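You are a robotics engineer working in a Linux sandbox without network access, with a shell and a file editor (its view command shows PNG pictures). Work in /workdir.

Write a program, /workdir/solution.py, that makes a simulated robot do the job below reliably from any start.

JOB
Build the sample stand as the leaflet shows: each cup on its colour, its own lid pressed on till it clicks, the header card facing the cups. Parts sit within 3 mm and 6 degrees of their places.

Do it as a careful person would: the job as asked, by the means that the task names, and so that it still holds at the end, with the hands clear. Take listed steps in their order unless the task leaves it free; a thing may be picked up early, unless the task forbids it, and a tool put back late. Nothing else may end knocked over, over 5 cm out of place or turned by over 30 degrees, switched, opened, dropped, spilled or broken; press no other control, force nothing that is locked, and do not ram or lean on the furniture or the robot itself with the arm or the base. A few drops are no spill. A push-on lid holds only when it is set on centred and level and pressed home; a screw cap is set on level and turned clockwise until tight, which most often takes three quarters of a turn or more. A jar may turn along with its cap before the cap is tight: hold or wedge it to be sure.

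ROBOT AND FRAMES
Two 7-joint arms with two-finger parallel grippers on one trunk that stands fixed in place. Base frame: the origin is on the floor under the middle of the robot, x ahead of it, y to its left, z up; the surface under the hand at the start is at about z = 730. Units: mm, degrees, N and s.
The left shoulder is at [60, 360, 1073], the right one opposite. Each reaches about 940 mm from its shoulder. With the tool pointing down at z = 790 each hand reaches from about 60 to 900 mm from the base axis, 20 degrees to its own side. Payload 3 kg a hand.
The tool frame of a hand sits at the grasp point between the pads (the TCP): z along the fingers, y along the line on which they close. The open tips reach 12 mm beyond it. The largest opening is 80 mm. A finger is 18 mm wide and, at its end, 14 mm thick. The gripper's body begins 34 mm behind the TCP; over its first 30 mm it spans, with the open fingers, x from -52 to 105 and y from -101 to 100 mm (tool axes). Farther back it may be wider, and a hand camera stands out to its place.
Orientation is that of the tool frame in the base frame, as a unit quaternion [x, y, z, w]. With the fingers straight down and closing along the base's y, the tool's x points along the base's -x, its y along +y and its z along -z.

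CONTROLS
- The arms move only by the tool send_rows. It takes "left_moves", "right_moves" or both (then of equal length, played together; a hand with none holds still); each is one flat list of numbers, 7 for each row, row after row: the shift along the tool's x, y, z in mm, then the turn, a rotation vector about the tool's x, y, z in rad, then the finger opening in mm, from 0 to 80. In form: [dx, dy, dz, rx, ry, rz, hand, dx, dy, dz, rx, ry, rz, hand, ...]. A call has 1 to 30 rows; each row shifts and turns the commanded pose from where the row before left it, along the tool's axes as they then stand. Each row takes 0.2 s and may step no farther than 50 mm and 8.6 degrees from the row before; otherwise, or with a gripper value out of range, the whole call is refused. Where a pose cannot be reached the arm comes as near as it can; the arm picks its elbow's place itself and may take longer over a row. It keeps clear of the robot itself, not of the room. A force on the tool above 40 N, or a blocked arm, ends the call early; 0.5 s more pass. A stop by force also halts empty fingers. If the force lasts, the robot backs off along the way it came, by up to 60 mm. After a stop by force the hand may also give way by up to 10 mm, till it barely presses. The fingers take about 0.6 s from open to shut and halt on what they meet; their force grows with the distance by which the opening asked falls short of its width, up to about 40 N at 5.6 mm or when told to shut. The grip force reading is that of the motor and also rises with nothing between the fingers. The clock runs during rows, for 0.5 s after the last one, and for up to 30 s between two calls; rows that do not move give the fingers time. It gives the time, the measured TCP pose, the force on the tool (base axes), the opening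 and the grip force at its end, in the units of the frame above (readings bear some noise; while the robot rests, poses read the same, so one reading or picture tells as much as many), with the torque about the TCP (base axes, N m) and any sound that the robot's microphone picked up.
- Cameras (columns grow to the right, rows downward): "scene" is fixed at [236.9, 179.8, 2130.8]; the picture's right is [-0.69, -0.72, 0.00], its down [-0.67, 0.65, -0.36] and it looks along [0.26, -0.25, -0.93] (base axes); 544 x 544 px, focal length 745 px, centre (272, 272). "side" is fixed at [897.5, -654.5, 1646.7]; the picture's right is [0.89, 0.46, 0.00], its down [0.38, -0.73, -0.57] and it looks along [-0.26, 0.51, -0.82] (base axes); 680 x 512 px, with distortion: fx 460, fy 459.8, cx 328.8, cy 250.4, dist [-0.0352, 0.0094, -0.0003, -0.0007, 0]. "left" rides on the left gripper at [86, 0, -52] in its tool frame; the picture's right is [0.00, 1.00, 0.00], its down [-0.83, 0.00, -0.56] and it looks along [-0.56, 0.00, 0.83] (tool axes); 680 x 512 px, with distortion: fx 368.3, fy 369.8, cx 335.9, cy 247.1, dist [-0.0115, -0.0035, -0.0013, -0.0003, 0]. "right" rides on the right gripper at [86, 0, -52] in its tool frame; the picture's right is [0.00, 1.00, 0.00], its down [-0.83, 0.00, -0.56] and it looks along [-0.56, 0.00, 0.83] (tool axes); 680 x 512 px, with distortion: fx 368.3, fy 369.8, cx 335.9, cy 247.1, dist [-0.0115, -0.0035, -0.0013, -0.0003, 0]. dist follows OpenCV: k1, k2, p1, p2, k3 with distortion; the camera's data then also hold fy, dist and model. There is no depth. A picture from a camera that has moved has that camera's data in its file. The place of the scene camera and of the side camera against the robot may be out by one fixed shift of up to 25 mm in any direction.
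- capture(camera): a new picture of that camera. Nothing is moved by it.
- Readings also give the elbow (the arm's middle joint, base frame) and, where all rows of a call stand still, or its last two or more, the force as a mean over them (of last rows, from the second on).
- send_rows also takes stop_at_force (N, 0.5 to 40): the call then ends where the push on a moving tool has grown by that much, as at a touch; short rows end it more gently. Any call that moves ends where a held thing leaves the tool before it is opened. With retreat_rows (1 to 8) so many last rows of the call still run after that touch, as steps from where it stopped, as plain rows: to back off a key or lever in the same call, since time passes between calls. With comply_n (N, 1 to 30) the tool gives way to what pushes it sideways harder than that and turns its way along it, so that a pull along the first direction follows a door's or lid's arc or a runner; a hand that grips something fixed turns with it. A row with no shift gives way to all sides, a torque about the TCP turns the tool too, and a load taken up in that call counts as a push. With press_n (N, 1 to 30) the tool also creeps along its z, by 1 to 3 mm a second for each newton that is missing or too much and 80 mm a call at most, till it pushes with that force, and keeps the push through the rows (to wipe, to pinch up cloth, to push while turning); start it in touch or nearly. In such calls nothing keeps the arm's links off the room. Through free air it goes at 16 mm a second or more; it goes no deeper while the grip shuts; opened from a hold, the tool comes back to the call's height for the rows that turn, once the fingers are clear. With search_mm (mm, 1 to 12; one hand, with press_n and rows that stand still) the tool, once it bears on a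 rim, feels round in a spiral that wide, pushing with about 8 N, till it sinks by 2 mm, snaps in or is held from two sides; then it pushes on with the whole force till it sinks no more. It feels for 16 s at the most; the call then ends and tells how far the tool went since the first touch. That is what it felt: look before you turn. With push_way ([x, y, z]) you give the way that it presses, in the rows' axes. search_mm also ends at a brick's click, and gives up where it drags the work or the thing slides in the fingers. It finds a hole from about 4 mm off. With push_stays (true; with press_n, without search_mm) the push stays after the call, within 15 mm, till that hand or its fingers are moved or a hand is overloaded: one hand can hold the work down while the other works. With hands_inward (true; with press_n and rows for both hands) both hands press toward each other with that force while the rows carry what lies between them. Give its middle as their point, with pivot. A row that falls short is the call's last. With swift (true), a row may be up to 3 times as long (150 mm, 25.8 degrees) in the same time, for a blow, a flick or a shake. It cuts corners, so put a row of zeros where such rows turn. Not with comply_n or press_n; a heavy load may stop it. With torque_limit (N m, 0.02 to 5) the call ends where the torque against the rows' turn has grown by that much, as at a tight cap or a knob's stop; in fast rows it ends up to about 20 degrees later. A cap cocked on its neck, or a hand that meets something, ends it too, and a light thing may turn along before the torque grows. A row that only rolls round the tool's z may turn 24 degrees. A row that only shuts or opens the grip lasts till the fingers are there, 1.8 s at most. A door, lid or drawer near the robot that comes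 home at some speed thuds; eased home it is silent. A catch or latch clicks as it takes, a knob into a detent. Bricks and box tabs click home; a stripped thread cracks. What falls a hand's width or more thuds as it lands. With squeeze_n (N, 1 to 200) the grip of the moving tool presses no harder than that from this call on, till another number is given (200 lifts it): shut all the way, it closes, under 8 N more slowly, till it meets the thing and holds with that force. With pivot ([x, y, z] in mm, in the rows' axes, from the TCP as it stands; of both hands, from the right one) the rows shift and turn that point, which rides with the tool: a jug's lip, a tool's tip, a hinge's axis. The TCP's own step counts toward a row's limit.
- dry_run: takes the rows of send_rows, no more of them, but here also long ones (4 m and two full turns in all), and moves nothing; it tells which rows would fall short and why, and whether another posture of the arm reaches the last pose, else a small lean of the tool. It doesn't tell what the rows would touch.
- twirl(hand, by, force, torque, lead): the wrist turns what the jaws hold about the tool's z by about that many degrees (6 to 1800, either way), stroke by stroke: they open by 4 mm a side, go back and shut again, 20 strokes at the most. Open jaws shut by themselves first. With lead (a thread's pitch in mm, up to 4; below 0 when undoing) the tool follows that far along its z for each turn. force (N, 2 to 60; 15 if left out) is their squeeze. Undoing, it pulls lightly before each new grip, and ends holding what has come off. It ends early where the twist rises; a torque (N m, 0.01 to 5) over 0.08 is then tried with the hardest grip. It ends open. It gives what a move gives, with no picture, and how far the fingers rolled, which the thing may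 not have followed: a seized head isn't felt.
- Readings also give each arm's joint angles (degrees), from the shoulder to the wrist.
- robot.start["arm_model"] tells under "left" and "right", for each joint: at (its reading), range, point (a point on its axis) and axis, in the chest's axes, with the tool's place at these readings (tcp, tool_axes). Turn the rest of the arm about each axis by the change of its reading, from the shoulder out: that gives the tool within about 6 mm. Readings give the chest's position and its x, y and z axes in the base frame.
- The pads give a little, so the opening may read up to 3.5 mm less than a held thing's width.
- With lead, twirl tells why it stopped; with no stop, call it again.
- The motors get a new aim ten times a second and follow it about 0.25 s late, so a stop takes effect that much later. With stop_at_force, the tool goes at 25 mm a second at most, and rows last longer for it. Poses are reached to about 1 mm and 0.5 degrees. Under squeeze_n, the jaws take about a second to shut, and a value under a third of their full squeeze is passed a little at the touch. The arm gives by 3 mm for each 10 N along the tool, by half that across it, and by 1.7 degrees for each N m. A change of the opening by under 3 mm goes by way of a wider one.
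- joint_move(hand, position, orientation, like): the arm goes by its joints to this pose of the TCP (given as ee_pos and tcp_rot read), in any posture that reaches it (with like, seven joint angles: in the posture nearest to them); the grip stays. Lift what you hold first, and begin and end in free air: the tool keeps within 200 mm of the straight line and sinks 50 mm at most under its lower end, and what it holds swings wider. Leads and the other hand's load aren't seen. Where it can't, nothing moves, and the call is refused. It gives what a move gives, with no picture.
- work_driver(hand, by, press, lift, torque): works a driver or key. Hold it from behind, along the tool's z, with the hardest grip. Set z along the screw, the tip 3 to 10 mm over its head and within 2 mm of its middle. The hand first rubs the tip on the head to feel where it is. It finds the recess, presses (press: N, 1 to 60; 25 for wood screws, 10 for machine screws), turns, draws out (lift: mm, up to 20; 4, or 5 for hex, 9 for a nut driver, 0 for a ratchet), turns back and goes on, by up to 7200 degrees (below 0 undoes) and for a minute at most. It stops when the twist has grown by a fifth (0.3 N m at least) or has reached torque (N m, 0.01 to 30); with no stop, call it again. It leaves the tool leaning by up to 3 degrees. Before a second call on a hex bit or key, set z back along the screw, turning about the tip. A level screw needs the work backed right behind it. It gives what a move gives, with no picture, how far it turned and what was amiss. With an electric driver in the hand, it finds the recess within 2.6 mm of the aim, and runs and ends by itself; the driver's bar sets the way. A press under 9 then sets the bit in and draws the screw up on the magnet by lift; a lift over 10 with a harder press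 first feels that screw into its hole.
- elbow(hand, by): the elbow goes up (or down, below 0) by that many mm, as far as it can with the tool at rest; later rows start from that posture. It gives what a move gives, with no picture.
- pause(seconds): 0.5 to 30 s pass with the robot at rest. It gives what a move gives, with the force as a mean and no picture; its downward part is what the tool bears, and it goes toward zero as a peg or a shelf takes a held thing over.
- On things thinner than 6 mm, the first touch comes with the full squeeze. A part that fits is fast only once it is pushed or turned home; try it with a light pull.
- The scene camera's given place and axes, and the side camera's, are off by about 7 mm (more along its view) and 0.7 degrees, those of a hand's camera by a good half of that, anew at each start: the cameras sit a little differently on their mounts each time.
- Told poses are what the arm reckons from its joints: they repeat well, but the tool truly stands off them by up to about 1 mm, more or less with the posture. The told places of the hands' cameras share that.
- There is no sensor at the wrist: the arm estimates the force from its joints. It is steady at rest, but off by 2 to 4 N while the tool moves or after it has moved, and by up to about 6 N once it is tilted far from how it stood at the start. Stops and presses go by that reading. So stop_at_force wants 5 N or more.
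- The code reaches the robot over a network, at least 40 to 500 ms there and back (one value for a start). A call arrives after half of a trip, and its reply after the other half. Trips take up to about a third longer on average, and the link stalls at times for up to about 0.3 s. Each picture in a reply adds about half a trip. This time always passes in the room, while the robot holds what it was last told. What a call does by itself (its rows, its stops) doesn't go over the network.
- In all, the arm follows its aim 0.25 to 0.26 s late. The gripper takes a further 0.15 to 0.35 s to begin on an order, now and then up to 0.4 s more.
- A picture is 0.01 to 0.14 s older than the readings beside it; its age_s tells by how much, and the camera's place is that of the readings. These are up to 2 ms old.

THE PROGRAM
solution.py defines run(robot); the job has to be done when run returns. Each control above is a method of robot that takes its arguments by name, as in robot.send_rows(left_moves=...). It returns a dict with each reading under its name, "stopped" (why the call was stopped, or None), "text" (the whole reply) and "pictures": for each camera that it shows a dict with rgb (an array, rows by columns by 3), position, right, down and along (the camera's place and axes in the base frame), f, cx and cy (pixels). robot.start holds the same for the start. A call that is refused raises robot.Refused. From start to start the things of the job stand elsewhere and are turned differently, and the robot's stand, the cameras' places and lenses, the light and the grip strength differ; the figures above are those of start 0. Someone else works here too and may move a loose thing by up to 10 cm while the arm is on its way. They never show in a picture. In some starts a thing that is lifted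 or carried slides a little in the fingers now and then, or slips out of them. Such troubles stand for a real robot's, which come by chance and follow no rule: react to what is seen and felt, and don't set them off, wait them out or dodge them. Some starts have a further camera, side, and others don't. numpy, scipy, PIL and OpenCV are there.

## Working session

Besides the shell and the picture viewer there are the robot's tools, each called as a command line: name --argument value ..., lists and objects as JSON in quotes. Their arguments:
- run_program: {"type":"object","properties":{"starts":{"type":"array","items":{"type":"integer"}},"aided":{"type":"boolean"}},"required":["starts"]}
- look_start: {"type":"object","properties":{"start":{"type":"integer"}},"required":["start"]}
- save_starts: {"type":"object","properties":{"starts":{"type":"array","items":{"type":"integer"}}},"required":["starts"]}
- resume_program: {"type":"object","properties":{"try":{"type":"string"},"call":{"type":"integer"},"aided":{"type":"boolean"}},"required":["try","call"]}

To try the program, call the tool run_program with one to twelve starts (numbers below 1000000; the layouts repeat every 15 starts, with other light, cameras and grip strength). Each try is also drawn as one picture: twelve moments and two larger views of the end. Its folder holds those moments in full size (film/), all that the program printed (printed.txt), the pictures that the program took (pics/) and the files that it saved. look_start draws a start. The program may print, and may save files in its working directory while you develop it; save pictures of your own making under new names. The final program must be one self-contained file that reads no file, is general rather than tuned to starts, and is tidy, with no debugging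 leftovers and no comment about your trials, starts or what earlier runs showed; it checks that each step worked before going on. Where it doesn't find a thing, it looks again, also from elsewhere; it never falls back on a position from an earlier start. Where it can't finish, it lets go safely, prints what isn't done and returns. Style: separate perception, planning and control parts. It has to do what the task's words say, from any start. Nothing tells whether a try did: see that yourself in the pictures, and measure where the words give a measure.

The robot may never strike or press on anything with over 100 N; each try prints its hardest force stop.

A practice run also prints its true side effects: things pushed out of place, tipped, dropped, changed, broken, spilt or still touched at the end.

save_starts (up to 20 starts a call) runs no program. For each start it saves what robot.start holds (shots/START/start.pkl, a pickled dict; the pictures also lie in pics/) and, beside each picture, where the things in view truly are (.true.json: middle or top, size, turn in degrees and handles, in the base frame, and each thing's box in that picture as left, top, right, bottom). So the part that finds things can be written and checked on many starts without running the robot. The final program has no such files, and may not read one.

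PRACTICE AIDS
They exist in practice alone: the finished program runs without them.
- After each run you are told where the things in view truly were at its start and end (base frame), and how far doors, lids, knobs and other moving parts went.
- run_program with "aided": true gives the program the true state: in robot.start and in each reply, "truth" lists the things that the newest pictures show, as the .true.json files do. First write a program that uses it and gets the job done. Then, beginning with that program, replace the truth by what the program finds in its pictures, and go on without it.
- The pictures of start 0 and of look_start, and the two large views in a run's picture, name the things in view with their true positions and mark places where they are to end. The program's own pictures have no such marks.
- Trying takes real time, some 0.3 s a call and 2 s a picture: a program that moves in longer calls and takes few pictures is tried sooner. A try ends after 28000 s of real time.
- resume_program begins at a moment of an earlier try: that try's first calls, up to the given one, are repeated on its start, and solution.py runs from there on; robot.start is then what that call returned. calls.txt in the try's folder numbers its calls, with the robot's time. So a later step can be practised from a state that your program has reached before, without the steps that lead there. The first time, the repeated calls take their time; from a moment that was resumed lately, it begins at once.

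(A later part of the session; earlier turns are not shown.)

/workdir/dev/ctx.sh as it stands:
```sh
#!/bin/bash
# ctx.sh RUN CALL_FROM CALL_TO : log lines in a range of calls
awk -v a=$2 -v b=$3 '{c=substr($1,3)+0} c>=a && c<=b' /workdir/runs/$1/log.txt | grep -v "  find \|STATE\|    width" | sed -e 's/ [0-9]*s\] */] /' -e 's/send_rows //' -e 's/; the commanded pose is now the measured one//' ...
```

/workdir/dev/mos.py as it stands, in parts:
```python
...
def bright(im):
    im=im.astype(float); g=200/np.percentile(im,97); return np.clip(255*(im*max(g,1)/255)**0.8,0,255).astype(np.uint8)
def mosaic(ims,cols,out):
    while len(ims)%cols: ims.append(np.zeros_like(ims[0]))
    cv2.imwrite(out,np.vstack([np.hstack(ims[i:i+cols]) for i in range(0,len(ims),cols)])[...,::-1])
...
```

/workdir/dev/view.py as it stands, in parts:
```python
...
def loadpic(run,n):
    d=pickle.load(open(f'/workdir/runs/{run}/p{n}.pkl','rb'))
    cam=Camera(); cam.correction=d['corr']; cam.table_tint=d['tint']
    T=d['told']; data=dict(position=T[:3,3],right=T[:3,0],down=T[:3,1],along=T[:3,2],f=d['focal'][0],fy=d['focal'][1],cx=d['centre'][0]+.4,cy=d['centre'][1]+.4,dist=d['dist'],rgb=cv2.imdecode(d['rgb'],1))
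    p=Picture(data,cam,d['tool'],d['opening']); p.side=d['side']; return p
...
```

run_program --starts '[17,24,25,26]'

```text
start 17: the program ran to its end; ended at 1259 s after 658 calls; force stops 1, the hardest at 40 N; side effects: ss cup red on the floor; picture: runs/040_start17/film.png
truly, at the start (base frame, mm): sample stand base middle [589.0, 65.0, 741.0], turned -90.0 degrees; holed shelf middle [697.0, 74.0, 734.0], turned -93.0 degrees; wooden upright middle [469.0, 208.0, 758.0], turned 114.0 degrees; dark cross peg middle [419.0, 80.0, 734.0], turned -69.0 degrees; wooden upright middle [756.0, 309.0, 758.0], turned 41.0 degrees; dark cross peg middle [516.0, -223.0, 734.0], turned -82.0 degrees; header card middle [816.0, -211.0, 793.0], turned -101.0 degrees; yellow sample cup middle [370.0, 185.0, 751.0], turned -3.0 degrees; green sample cup middle [679.0, 475.0, 753.0], turned -168.0 degrees; red sample cup middle [477.0, 428.0, 755.0], turned -26.0 degrees; blue sample cup middle [659.0, 347.0, 758.0], turned -58.0 degrees; black sample cup middle [853.0, 412.0, 762.0], turned 28.0 degrees; yellow cup lid middle [757.0, -310.0, 737.0], turned -84.0 degrees; green cup lid middle [602.0, -290.0, 737.0], turned -21.0 degrees; red cup lid middle [671.0, -193.0, 737.0], turned 73.0 degrees; blue cup lid middle [363.0, -53.0, 737.0], turned 76.0 degrees
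truly, at the end (base frame, mm): sample stand base middle [589.0, 65.0, 741.0], turned -90.0 degrees; holed shelf middle [582.0, 66.0, 772.0], turned -90.0 degrees; wooden upright middle [582.0, -111.0, 768.0], turned -90.0 degrees; dark cross peg middle [579.0, 242.0, 781.0], turned 90.0 degrees; wooden upright middle [582.0, 241.0, 768.0], turned 90.0 degrees; dark cross peg middle [582.0, -110.0, 781.0], turned 90.0 degrees; header card middle [623.0, 65.0, 797.0], turned -90.0 degrees; yellow sample cup middle [582.0, 198.0, 773.0], turned 10.0 degrees; green sample cup middle [582.0, 140.0, 775.0], turned -162.0 degrees; red sample cup middle [344.0, 671.0, 22.0], turned 164.0 degrees; blue sample cup middle [583.0, 11.0, 780.0], turned -54.0 degrees; black sample cup middle [583.0, -59.0, 784.0], turned -47.0 degrees; yellow cup lid middle [582.0, 198.0, 797.0], turned -27.0 degrees; green cup lid middle [582.0, 140.0, 802.0], turned 10.0 degrees; red cup lid middle [671.0, -193.0, 737.0], turned 73.0 degrees; blue cup lid middle [583.0, 11.0, 811.0], turned 18.0 degrees
[c223] Trouble: the yellow cup has not stayed in its place.
[c339] Trouble: the stand is not where it was.
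[c439] LOST red cup (pictures up to 110)
[c658] The stand is built.

start 24: the program ran to its end; ended at 1812 s after 1035 calls; force stops 0; side effects: none; picture: runs/040_start24/film.png
truly, at the start (base frame, mm): sample stand base middle [613.0, 61.0, 741.0], turned -92.0 degrees; holed shelf middle [712.0, 65.0, 734.0], turned -90.0 degrees; wooden upright middle [780.0, 113.0, 758.0], turned -146.0 degrees; dark cross peg middle [726.0, -176.0, 734.0], turned -179.0 degrees; wooden upright middle [507.0, 161.0, 758.0], turned 85.0 degrees; dark cross peg middle [501.0, -48.0, 734.0], turned -118.0 degrees; header card middle [842.0, -241.0, 793.0], turned -88.0 degrees; yellow sample cup middle [803.0, 435.0, 751.0], turned -156.0 degrees; green sample cup middle [500.0, 275.0, 753.0], turned 36.0 degrees; red sample cup middle [787.0, 329.0, 755.0], turned -24.0 degrees; blue sample cup middle [599.0, 397.0, 758.0], turned -74.0 degrees; black sample cup middle [695.0, 333.0, 762.0], turned 125.0 degrees; yellow cup lid middle [474.0, -139.0, 737.0], turned 72.0 degrees; green cup lid middle [489.0, -277.0, 737.0], turned -99.0 degrees; red cup lid middle [633.0, -204.0, 737.0], turned 83.0 degrees; blue cup lid middle [737.0, -266.0, 737.0], turned 53.0 degrees
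truly, at the end (base frame, mm): sample stand base middle [577.0, 62.0, 741.0], turned -84.0 degrees; holed shelf middle [571.0, 61.0, 772.0], turned -83.0 degrees; wooden upright middle [551.0, 236.0, 768.0], turned 96.0 degrees; dark cross peg middle [560.0, 238.0, 781.0], turned -84.0 degrees; wooden upright middle [590.0, -113.0, 768.0], turned 96.0 degrees; dark cross peg middle [593.0, -112.0, 781.0], turned -83.0 degrees; header card middle [611.0, 66.0, 797.0], turned -84.0 degrees; yellow sample cup middle [556.0, 193.0, 773.0], turned -180.0 degrees; green sample cup middle [563.0, 135.0, 775.0], turned 27.0 degrees; red sample cup middle [671.0, 140.0, 752.0], turned -39.0 degrees; blue sample cup middle [578.0, 6.0, 780.0], turned -159.0 degrees; black sample cup middle [585.0, -63.0, 784.0], turned 178.0 degrees; yellow cup lid middle [556.0, 193.0, 797.0], turned 122.0 degrees; green cup lid middle [563.0, 135.0, 802.0], turned -61.0 degrees; red cup lid middle [633.0, -204.0, 737.0], turned 83.0 degrees; blue cup lid middle [578.0, 6.0, 811.0], turned 132.0 degrees
[c135] Trouble: the fingers missed the peg.
[c213] Trouble: the fingers missed the peg.
[c315] Trouble: the fingers missed the peg.
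[c418] Trouble: the peg is not in the fingers as it was taken.
[c593] Trouble: the stand is not where it was.
[c696] LOST red cup (pictures up to 173)
[c738] Trouble: the black cup is not in the fingers as it was taken.
[c973] Trouble: the stand is not where it was.
[c1035] The stand is built.

start 25: the program ran to its end; ended at 1016 s after 605 calls; force stops 0; side effects: none; picture: runs/040_start25/film.png
truly, at the start (base frame, mm): sample stand base middle [503.0, 31.0, 741.0], turned 99.0 degrees; holed shelf middle [661.0, 22.0, 734.0], turned -90.0 degrees; wooden upright middle [671.0, 348.0, 758.0], turned -161.0 degrees; dark cross peg middle [765.0, 143.0, 734.0], turned -83.0 degrees; wooden upright middle [770.0, -107.0, 758.0], turned 2.0 degrees; dark cross peg middle [571.0, -206.0, 734.0], turned -105.0 degrees; header card middle [868.0, -230.0, 793.0], turned -88.0 degrees; yellow sample cup middle [708.0, 429.0, 751.0], turned 56.0 degrees; green sample cup middle [593.0, 421.0, 753.0], turned -105.0 degrees; red sample cup middle [763.0, 296.0, 755.0], turned -167.0 degrees; blue sample cup middle [845.0, 445.0, 758.0], turned -100.0 degrees; black sample cup middle [596.0, 306.0, 762.0], turned -6.0 degrees; yellow cup lid middle [399.0, -222.0, 737.0], turned -90.0 degrees; green cup lid middle [586.0, -305.0, 737.0], turned 70.0 degrees; red cup lid middle [757.0, -280.0, 737.0], turned 106.0 degrees; blue cup lid middle [770.0, -197.0, 737.0], turned 89.0 degrees
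truly, at the end (base frame, mm): sample stand base middle [503.0, 31.0, 741.0], turned 99.0 degrees; holed shelf middle [510.0, 33.0, 772.0], turned 99.0 degrees; wooden upright middle [482.0, 206.0, 768.0], turned 99.0 degrees; dark cross peg middle [481.0, 206.0, 781.0], turned -81.0 degrees; wooden upright middle [538.0, -142.0, 768.0], turned 99.0 degrees; dark cross peg middle [538.0, -141.0, 781.0], turned -81.0 degrees; header card middle [469.0, 26.0, 797.0], turned 99.0 degrees; yellow sample cup middle [531.0, -98.0, 773.0], turned -8.0 degrees; green sample cup middle [522.0, -40.0, 775.0], turned -156.0 degrees; red sample cup middle [512.0, 21.0, 777.0], turned 135.0 degrees; blue sample cup middle [501.0, 87.0, 780.0], turned 165.0 degrees; black sample cup middle [490.0, 156.0, 784.0], turned -43.0 degrees; yellow cup lid middle [531.0, -98.0, 797.0], turned -94.0 degrees; green cup lid middle [522.0, -40.0, 802.0], turned -145.0 degrees; red cup lid middle [512.0, 21.0, 805.0], turned -154.0 degrees; blue cup lid middle [501.0, 87.0, 811.0], turned 145.0 degrees
[c135] Trouble: the peg is not where it was.
[c283] Trouble: the yellow cup has not stayed in its place.
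[c605] The stand is built.

start 26: the program ran to its end; ended at 1339 s after 861 calls; force stops 0; side effects: none; picture: runs/040_start26/film.png
truly, at the start (base frame, mm): sample stand base middle [462.0, 64.0, 741.0], turned 48.0 degrees; holed shelf middle [704.0, -11.0, 734.0], turned -96.0 degrees; wooden upright middle [723.0, 282.0, 758.0], turned -8.0 degrees; dark cross peg middle [771.0, 244.0, 734.0], turned 15.0 degrees; wooden upright middle [789.0, 115.0, 758.0], turned -178.0 degrees; dark cross peg middle [887.0, -270.0, 734.0], turned 133.0 degrees; header card middle [820.0, -321.0, 793.0], turned -90.0 degrees; yellow sample cup middle [505.0, 291.0, 751.0], turned 22.0 degrees; green sample cup middle [403.0, 308.0, 753.0], turned 68.0 degrees; red sample cup middle [811.0, 331.0, 755.0], turned 83.0 degrees; blue sample cup middle [701.0, 380.0, 758.0], turned -89.0 degrees; black sample cup middle [594.0, 300.0, 762.0], turned 47.0 degrees; yellow cup lid middle [655.0, -307.0, 737.0], turned 100.0 degrees; green cup lid middle [568.0, -241.0, 737.0], turned 37.0 degrees; red cup lid middle [685.0, -377.0, 737.0], turned 85.0 degrees; blue cup lid middle [385.0, -270.0, 737.0], turned 149.0 degrees
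truly, at the end (base frame, mm): sample stand base middle [462.0, 64.0, 741.0], turned 48.0 degrees; holed shelf middle [466.0, 59.0, 772.0], turned 48.0 degrees; wooden upright middle [350.0, -72.0, 768.0], turned 48.0 degrees; dark cross peg middle [350.0, -73.0, 781.0], turned 48.0 degrees; wooden upright middle [584.0, 190.0, 768.0], turned -132.0 degrees; dark cross peg middle [583.0, 191.0, 781.0], turned -132.0 degrees; header card middle [436.0, 87.0, 797.0], turned 48.0 degrees; yellow sample cup middle [379.0, -40.0, 773.0], turned -69.0 degrees; green sample cup middle [417.0, 4.0, 775.0], turned 25.0 degrees; red sample cup middle [459.0, 50.0, 777.0], turned -20.0 degrees; blue sample cup middle [503.0, 101.0, 780.0], turned -117.0 degrees; black sample cup middle [549.0, 152.0, 784.0], turned 65.0 degrees; yellow cup lid middle [379.0, -40.0, 797.0], turned 154.0 degrees; green cup lid middle [417.0, 4.0, 802.0], turned -139.0 degrees; red cup lid middle [459.0, 50.0, 805.0], turned 164.0 degrees; blue cup lid middle [503.0, 101.0, 811.0], turned 17.0 degrees
[c359] Trouble: the yellow cup has not stayed in its place.
[c481] Trouble: the blue cup is not where it was.
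[c614] Trouble: the yellow lid is not in the fingers as it was taken.
[c861] The stand is built.
```

```bash
cd /workdir; dev/ctx.sh 040_start17 195 345 170
```

```text
[c196 p46] follow stand agree 0.88/492 moved [ 0.03 0.4 -0.23 -0. -0. 0.03]
[c196 p46] see peg agree 0.83/77 moved [ 0.07 -0.63 -0.27 0.41 0.02 -0.01]
[c196 p46] misfit peg 0.63 [ 0.12 -0.43 -0.1 0.45 -0.02 0.2 ]
[c196 p46] see peg agree 0.71/79 moved [ 0.02 -0.04 0. 0. 0. 0.07]
[c199 p46] TAKE yellow cup left cost 0.0 at [369. 185. 763.] lean 0 roll -31 w 40.8 55 [-147.7, 46.0, 125.1, 151.2, -40.2, 65.7, 6.9]
[c200 p46] SWING True left [-30.7, -27.0, 5.5, 153.8, 3.2, 53.1, -27.8]
[c203 p47] see yellow cup agree 0.84/195 moved [-0.2 -0.24 0.1 0. 0. -0. ]
[c206 p47] settle [ 0.2 0.17 -0.24 0.07 -0.09 -0.36]
[c207 p47] feel short -0.26 F [0. 2.6 3.4]
[c209 p47] shut 36.5 0.1
[c211 p48] hand yellow cup agree 0.75/191 moved [ 0.49 -0.13 -0.19 -0.07 -0.26 0. ]
[c211 p48] lifted yellow cup 36.5 0.2
[c214 p49] hand yellow cup agree 0.74/191 moved [ 0.18 -0.01 -0.06 -0.05 -0.21 -0. ]
[c214 p49] follow stand agree 0.75/612 moved [-0.83 -0.4 0.15 0. -0.03 0.01]
[c214 p49] see shelf agree 0.90/231 moved [ 0.11 -0.06 -0. 0. 0. -0.05]
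[c215 p49] settle [-0.09 -0.2 0.15 0.3 -0.15 -0.12]
[c216 p49] feel short 0.1 F [0.7 0.2 2.4]
[c217 p50] hand yellow cup agree 0.72/141 moved [-0.23 0.02 0.27 0.24 0.38 0. ]
[c217 p50] follow stand agree 0.69/445 moved [ 0.33 -0.05 -0.32 -0. -0. -0.06]
[c217 p50] misfit yellow cup 4.97 [-0.2 -0.21 4.78 -0.54 0.17 0.05]
[c221 p51] follow stand agree 0.90/1105 moved [-0.17 0.15 0.25 -0.01 -0.02 0.06]
[c221 p51] see yellow cup agree 0.62/144 moved [-2.07 -0.71 -0.54 -0.08 0.37 -0. ]
[c221 p51] misfit yellow cup 4.84 [-2.1 -0.95 4.04 -0.61 0.55 -0.01]
[c223 p52] see yellow cup agree 0.49/292 moved [-1.46 -0.86 -0.92 -0.27 0.01 0. ]
[c223 p52] misfit yellow cup 4.29 [-1.49 -1.1 3.66 -0.8 0.2 -0.01]
[c223 p52] Trouble: the yellow cup has not stayed in its place.
[c223 p52] still held False
[c223 p52] still held False
[c223 p52] still held False
[c223 p52] still held False
[c287 p70] see yellow cup agree 0.77/574 moved [ 0.42 -0.01 0.98 -0.14 -0.1 0. ]
[c287 p70] see yellow cup agree 0.79/577 moved [-0.08 0.04 0.24 -0.14 -0.31 -0. ]
[c287 p70] see yellow cup agree 0.77/581 moved [ 0.16 -0.02 0.01 -0.07 -0.18 -0. ]
[c287 p70] misfit yellow cup 1.41 [ 0.83 0.02 1. -0.21 -0.5 -0. ]
[c287 p70] see yellow cup agree 0.70/572 moved [ 0.05 0.31 0. -0. 0. 0. ]
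[c287 p70] see shelf agree 0.91/7172 moved [-0.01 -0.13 0.43 -0.1 0.08 -0.09]
[c287 p70] see yellow cup agree 0.81/1928 moved [ 0.14 -0.22 0.67 0.01 -0.27 -0.03]
[c287 p70] see upright agree 0.79/1062 moved [-0.24 0.53 0.14 0.41 0.15 0.28]
[c287 p70] see upright agree 0.86/804 moved [-0.39 0.09 -0.26 -0.04 -0.03 -0.11]
[c287 p70] see peg agree 0.86/1074 moved [-0.01 -0.02 -0.61 0.41 -0.1 -0.04]
[c287 p70] see peg agree 0.92/799 moved [-0.43 0.06 -1.13 -0.01 -0.02 0.24]
[c290 p70] TAKE green cup left cost 0.0 at [679. 476. 768.] lean 0 roll -56 w 45.4 59 [-13.6, -27.4, -11.5, 153.9, -6.4, 53.1, -20.3]
[c293 p71] see green cup agree 0.85/197 moved [-0.48 -0.7 0.23 0. 0. -0.01]
[c296 p71] settle [ 0.42 -0.41 0.59 0.08 -0.08 0.01]
[c297 p71] feel short 0.61 F [1.8 0.1 3.2]
[c299 p71] shut 40.8 0.4
[c301 p72] hand green cup agree 0.74/196 moved [ 0.05 -0.11 0.36 0.07 -0.37 -0. ]
[c301 p72] lifted green cup 40.8 1.0
[c304 p73] hand green cup agree 0.72/196 moved [-0.16 -0.05 0.52 -0.1 -0.15 -0. ]
[c307 p74] hand green cup agree 0.74/196 moved [ 0.12 0.02 -0.09 0.04 0.15 0. ]
[c307 p74] follow stand agree 0.69/613 moved [ 0.11 -0.3 0.16 -0.01 -0.01 -0.04]
[c307 p74] see shelf agree 0.89/216 moved [ 0.1 0.08 -0. -0. 0. -0.06]
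[c309 p74] settle [-0.25 0.36 -0.41 0.08 0.21 -0.19]
[c310 p74] feel short -0.29 F [1. 1.3 4.1]
[c311 p75] hand green cup agree 0.71/140 moved [ 0.33 0.02 -0.72 -0.04 -0.46 0. ]
[c311 p75] follow stand agree 0.66/457 moved [-0.21 0.25 0.04 -0.01 -0.01 0.12]
[c311 p75] misfit green cup 0.43 [ 0.12 0.09 0.32 -0.04 -0.22 0.01]
[c315 p76] follow stand agree 0.85/1051 moved [ 0.06 -0.1 0.08 -0.01 0.01 -0.02]
[c315 p76] see green cup agree 0.81/145 moved [ 0.02 -0.11 -0.04 -0.07 0.15 -0. ]
[c315 p76] misfit green cup 0.28 [ 0.07 0.06 0.19 -0.1 -0.08 0.03]
[c315 p76] see green cup agree 0.79/145 moved [ 0.07 0.07 0. -0. 0. -0. ]
[c316 p76] TAKE red cup left cost 0.0 at [477. 429. 771.] lean 0 roll -53 w 50.0 64 [29.6, 22.9, -6.4, 123.7, 3.6, 33.9, -69.5]
[c319 p77] see red cup agree 0.78/198 moved [-0.17 -0.65 0.47 0. -0. -0. ]
[c321 p77] settle [-0.31 0.05 0.23 0.32 0.16 0.18]
[c322 p77] feel short 0.07 F [1.5 0.2 2.5]
[c323 p77] {'squeeze_n': 200} stopped in row 2 (left hand): the force on the tool passed its limit at 40 N (the readings are from after the stop)
[c324 p77] shut 46.4 2.7
[c326 p78] hand red cup agree 0.72/202 moved [ 0.13 -0.33 0.04 -0.13 -0.02 0. ]
[c326 p78] lifted red cup 46.4 3.0
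[c329 p79] hand red cup agree 0.70/203 moved [ 0.05 0. -0.03 -0.11 0.09 -0. ]
[c332 p80] hand red cup agree 0.69/203 moved [ 0.08 0.01 -0.15 0.01 -0.01 0. ]
[c332 p80] follow stand agree 0.83/622 moved [ 0.13 0.25 -0.37 -0. 0.03 0.04]
[c332 p80] see shelf agree 0.90/145 moved [ 0.37 0.04 0. 0. 0. -0.25]
[c333 p80] settle [ 0.11 -0.24 0.11 -0.02 -0.21 0.49]
[c334 p80] {'stop_at_force': 6.0} stopped in row 10 (left hand): touch
[c334 p80] feel short 0.89 F [ 1.6 -0.2 1.9]
[c335 p81] hand red cup agree 0.67/153 moved [-0.02 0.03 -0.02 -0.19 -0.12 -0. ]
[c335 p81] follow stand agree 0.64/417 moved [-0.1 -0.06 0.08 -0.01 -0. 0.04]
[c335 p81] misfit red cup 1.2 [ 0.61 0.34 0.84 0.28 -0.26 -0.74]
[c339 p82] follow stand agree 0.38/974 moved [ 0.17 -0.28 0.05 -0. 0. 0.06]
[c339 p82] Trouble: the stand is not where it was.
[c339 p82] still held False
[c339 p82] still held False
[c339 p82] still held False
[c339 p82] still held False
```

```bash
cd /workdir/dev; python3 view.py 040_start17 77 78 81 82; sed -n 321,345p ../runs/040_start17/calls.txt | cut -c1-200; ./ctx.sh 040_start24 560 600 170
```

```text
321 587.7 s send_rows
322 590.6 s send_rows
323 592.3 s send_rows
324 594.0 s pause
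325 595.3 s send_rows
326 595.8 s capture
327 596.5 s dry_run
328 601.2 s send_rows
329 601.6 s capture
330 602.3 s dry_run
331 605.4 s send_rows
332 605.8 s capture
333 609.2 s send_rows
334 612.4 s send_rows
335 612.8 s capture
336 615.7 s send_rows
337 617.2 s send_rows
338 618.7 s send_rows
339 619.1 s capture
340 621.7 s send_rows
341 622.1 s dry_run
342 626.8 s send_rows
343 628.1 s send_rows
344 628.7 s dry_run
345 636.0 s send_rows
[c561 p137] hand green cup agree 0.64/187 moved [-0.35 0.05 0.26 0.05 -0.05 -0. ]
[c561 p137] follow stand agree 0.70/461 moved [-0.28 0.2 -0.05 -0.01 -0. 0.03]
[c561 p137] see shelf agree 0.87/132 moved [ 0.26 -0.19 -0. -0. -0. -0.33]
[c563 p137] settle [ 0.01 0.23 -0.65 -0.33 0.18 -0.11]
[c564 p137] feel short -0.45 F [ 0.8 1.1 -0.8]
[c565 p138] hand green cup agree 0.57/129 moved [-0.45 -0.03 -0.31 0.37 -1.44 0. ]
[c565 p138] follow stand agree 0.50/349 moved [-0.08 -0.04 -0.16 0. -0. -0.02]
[c565 p138] misfit green cup 1.52 [ 1.41 0.34 0.06 -0.04 -1.35 -0.21]
[c569 p139] follow stand agree 0.82/933 moved [ 0.2 -0.2 0.08 0. -0. 0. ]
[c569 p139] see green cup agree 0.72/148 moved [ 0.14 -0.17 0.13 0.19 0.19 0.01]
[c569 p139] misfit green cup 1.48 [ 1.36 0.38 0.12 0.14 -1.16 -0.2 ]
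[c569 p139] see green cup agree 0.71/147 moved [-0.48 -0.11 0. -0. -0. 0. ]
[c570 p139] TAKE red cup left cost 0.0 at [787. 329. 771.] lean 0 roll -107 w 50.0 64 [-11.0, 31.5, 33.7, 116.7, -27.7, 39.7, -51.8]
[c573 p140] see red cup agree 0.81/198 moved [-0.04 -0.25 0.33 -0. -0. -0. ]
[c575 p140] settle [ 0.38 -0.7 -0.48 -0.27 0.17 -0.09]
[c576 p140] feel short 0.28 F [0.8 0.4 0.3]
[c578 p140] shut 45.8 0.2
[c580 p141] hand red cup agree 0.66/188 moved [-0.96 0.57 0.39 0.18 -0.35 -0. ]
[c580 p141] lifted red cup 45.6 0.1
[c583 p142] hand red cup agree 0.67/187 moved [-0.07 0.09 0.01 0.02 -0.35 -0. ]
[c586 p143] hand red cup agree 0.63/187 moved [-0.09 -0.04 -0.08 0.15 0.29 0. ]
[c586 p143] follow stand agree 0.81/477 moved [-0.21 0.1 0.19 -0. -0. -0.01]
[c586 p143] see shelf agree 0.85/115 moved [ 0.33 -0.19 -0. -0. -0. -0.32]
[c587 p143] settle [-0.05 0.34 0.57 0.05 0.14 -0.29]
[c588 p143] feel short 0.23 F [0.7 0.7 1.6]
[c589 p144] hand red cup agree 0.56/132 moved [-0.02 -0.07 -0.16 0.13 -0.42 0. ]
[c589 p144] follow stand agree 0.68/318 moved [-0.28 -0. -0.07 -0.01 -0. 0. ]
[c589 p144] misfit red cup 0.76 [ 0.55 -0.06 0.43 -0.13 -0.26 -0.02]
[c593 p145] follow stand agree 0.26/945 moved [ 2. -0.1 -0.25 0. -0. 0.06]
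[c593 p145] Trouble: the stand is not where it was.
[c593 p145] still held False
[c593 p145] still held False
[c593 p145] still held False
[c593 p145] still held False
```

View /tmp/v.png

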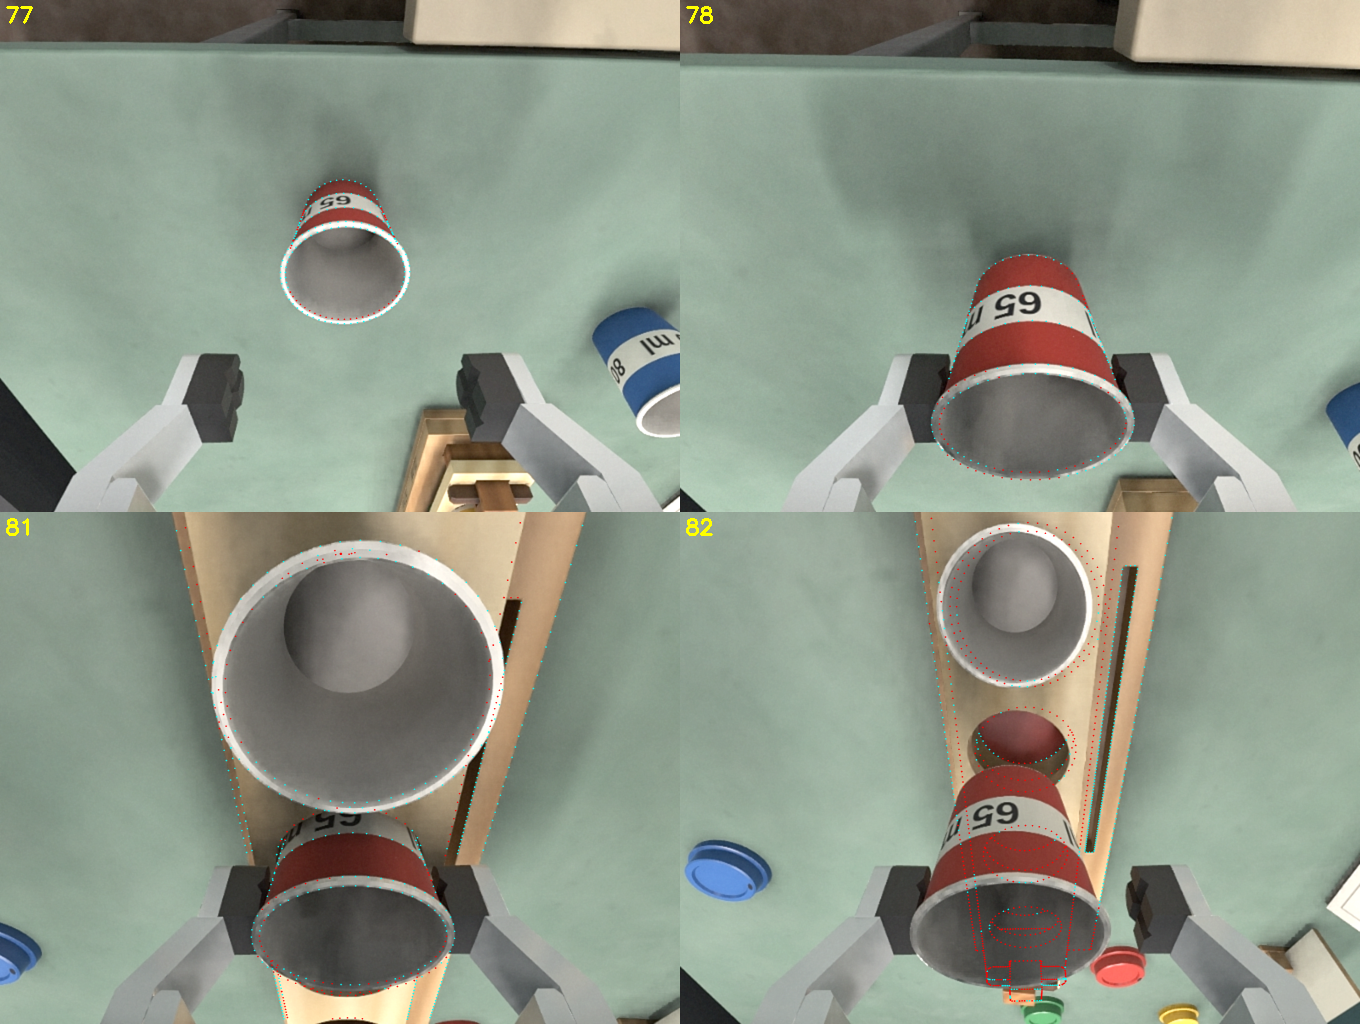

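```bash
cd /workdir/dev; cat > t41.py <<'EOF'
from view import *
ims=[]
for a in sys.argv[1:]:
    run,n=a.split(':'); p=loadpic(run,int(n)); im=cv2.resize(bright(p.rgb)[300:512,170:510],None,fx=2,fy=2,interpolation=cv2.INTER_CUBIC); cv2.putText(im,a+f' w{p.opening}',(5,22),0,.7,(255,255,0),2); ims.append(im)
mosaic(ims,2,'/tmp/v.png')
EOF
python3 t41.py 040_start17:78 040_start17:82 040_start24:141 040_start24:144 040_start24:145 040_start24:138; grep -h "  shut\|TAKE.*cup\|lifted.*cup" ../runs/040_*/log.txt | grep -A2 "TAKE.*cup" | grep -v "^--" | sed 's/ [0-9]*s\]/]/' | cut -c1-60 | paste - - - | cut -c1-170
```

```text
[c199 p46] TAKE yellow cup left cost 0.0 at [369. 185. 763.]	[c209 p47]   shut 36.5 0.1	[c211 p48]   lifted yellow cup 36.5 0.2
[c290 p70] TAKE green cup left cost 0.0 at [679. 476. 768.] 	[c299 p71]   shut 40.8 0.4	[c301 p72]   lifted green cup 40.8 1.0
[c316 p76] TAKE red cup left cost 0.0 at [477. 429. 771.] le	[c324 p77]   shut 46.4 2.7	[c326 p78]   lifted red cup 46.4 3.0
[c442 p110] TAKE blue cup left cost 0.0 at [659. 347. 777.] 	[c451 p111]   shut 48.5 0.9	[c453 p112]   lifted blue cup 48.3 0.5
[c469 p116] TAKE black cup left cost 1.6 at [853. 413. 784.]	[c477 p117]   shut 51.5 0.0	[c479 p118]   lifted black cup 51.5 0.0
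[c519 p127] TAKE yellow cup left cost 0.0 at [804. 436. 763.	[c529 p128]   shut 36.5 0.8	[c531 p129]   lifted yellow cup 36.5 0.7
[c548 p134] TAKE green cup left cost 0.0 at [500. 274. 768.]	[c556 p135]   shut 40.7 1.3	[c558 p136]   lifted green cup 40.7 0.9
[c570 p139] TAKE red cup left cost 0.0 at [787. 329. 771.] l	[c578 p140]   shut 45.8 0.2	[c580 p141]   lifted red cup 45.6 0.1
[c699 p173] TAKE blue cup left cost 0.0 at [599. 397. 777.] 	[c707 p174]   shut 48.6 0.0	[c709 p175]   lifted blue cup 48.6 0.0
[c725 p179] TAKE black cup left cost 0.0 at [695. 333. 785.]	[c733 p180]   shut 51.9 0.4	[c735 p181]   lifted black cup 51.9 1.0
[c825 p206] TAKE black cup left cost 0.0 at [414.  96. 785.]	[c833 p207]   shut 51.6 0.2	[c835 p208]   lifted black cup 51.6 1.0
[c255 p63] TAKE yellow cup left cost 0.0 at [708. 429. 763.]	[c263 p64]   shut 36.5 1.2	[c265 p65]   lifted yellow cup 36.5 0.4
[c350 p88] TAKE green cup left cost 0.0 at [593. 421. 768.] 	[c359 p89]   shut 41.0 0.1	[c361 p90]   lifted green cup 41.0 0.1
[c375 p94] TAKE red cup left cost 0.0 at [763. 296. 771.] le	[c383 p95]   shut 45.8 1.2	[c385 p96]   lifted red cup 45.8 1.0
[c400 p100] TAKE blue cup left cost 1.6 at [845. 445. 777.] 	[c408 p101]   shut 48.5 0.8	[c410 p102]   lifted blue cup 48.5 0.1
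[c424 p106] TAKE black cup left cost 0.0 at [596. 305. 785.]	[c432 p107]   shut 51.5 0.0	[c434 p108]   lifted black cup 51.5 0.2
[c334 p75] TAKE yellow cup left cost 1.4 at [505. 291. 763.]	[c342 p76]   shut 36.6 0.8	[c344 p77]   lifted yellow cup 36.6 0.9
[c426 p100] TAKE green cup left cost 0.0 at [403. 308. 768.]	[c434 p101]   shut 41.0 0.6	[c436 p102]   lifted green cup 41.0 0.8
[c451 p106] TAKE red cup left cost 0.0 at [811. 332. 771.] l	[c460 p107]   shut 45.4 0.5	[c462 p108]   lifted red cup 45.4 1.2
[c477 p112] TAKE blue cup left cost 0.0 at [701. 380. 777.] 	[c550 p131] TAKE blue cup left cost 0.0 at [793. 384. 777.] 	[c558 p132]   shut 48.5 0.0
[c560 p133]   lifted blue cup 48.5 0.1	[c574 p137] TAKE black cup left cost 0.0 at [594. 300. 785.]	[c583 p138]   shut 51.5 0.1
[c585 p139]   lifted black cup 51.5 0.0		
```

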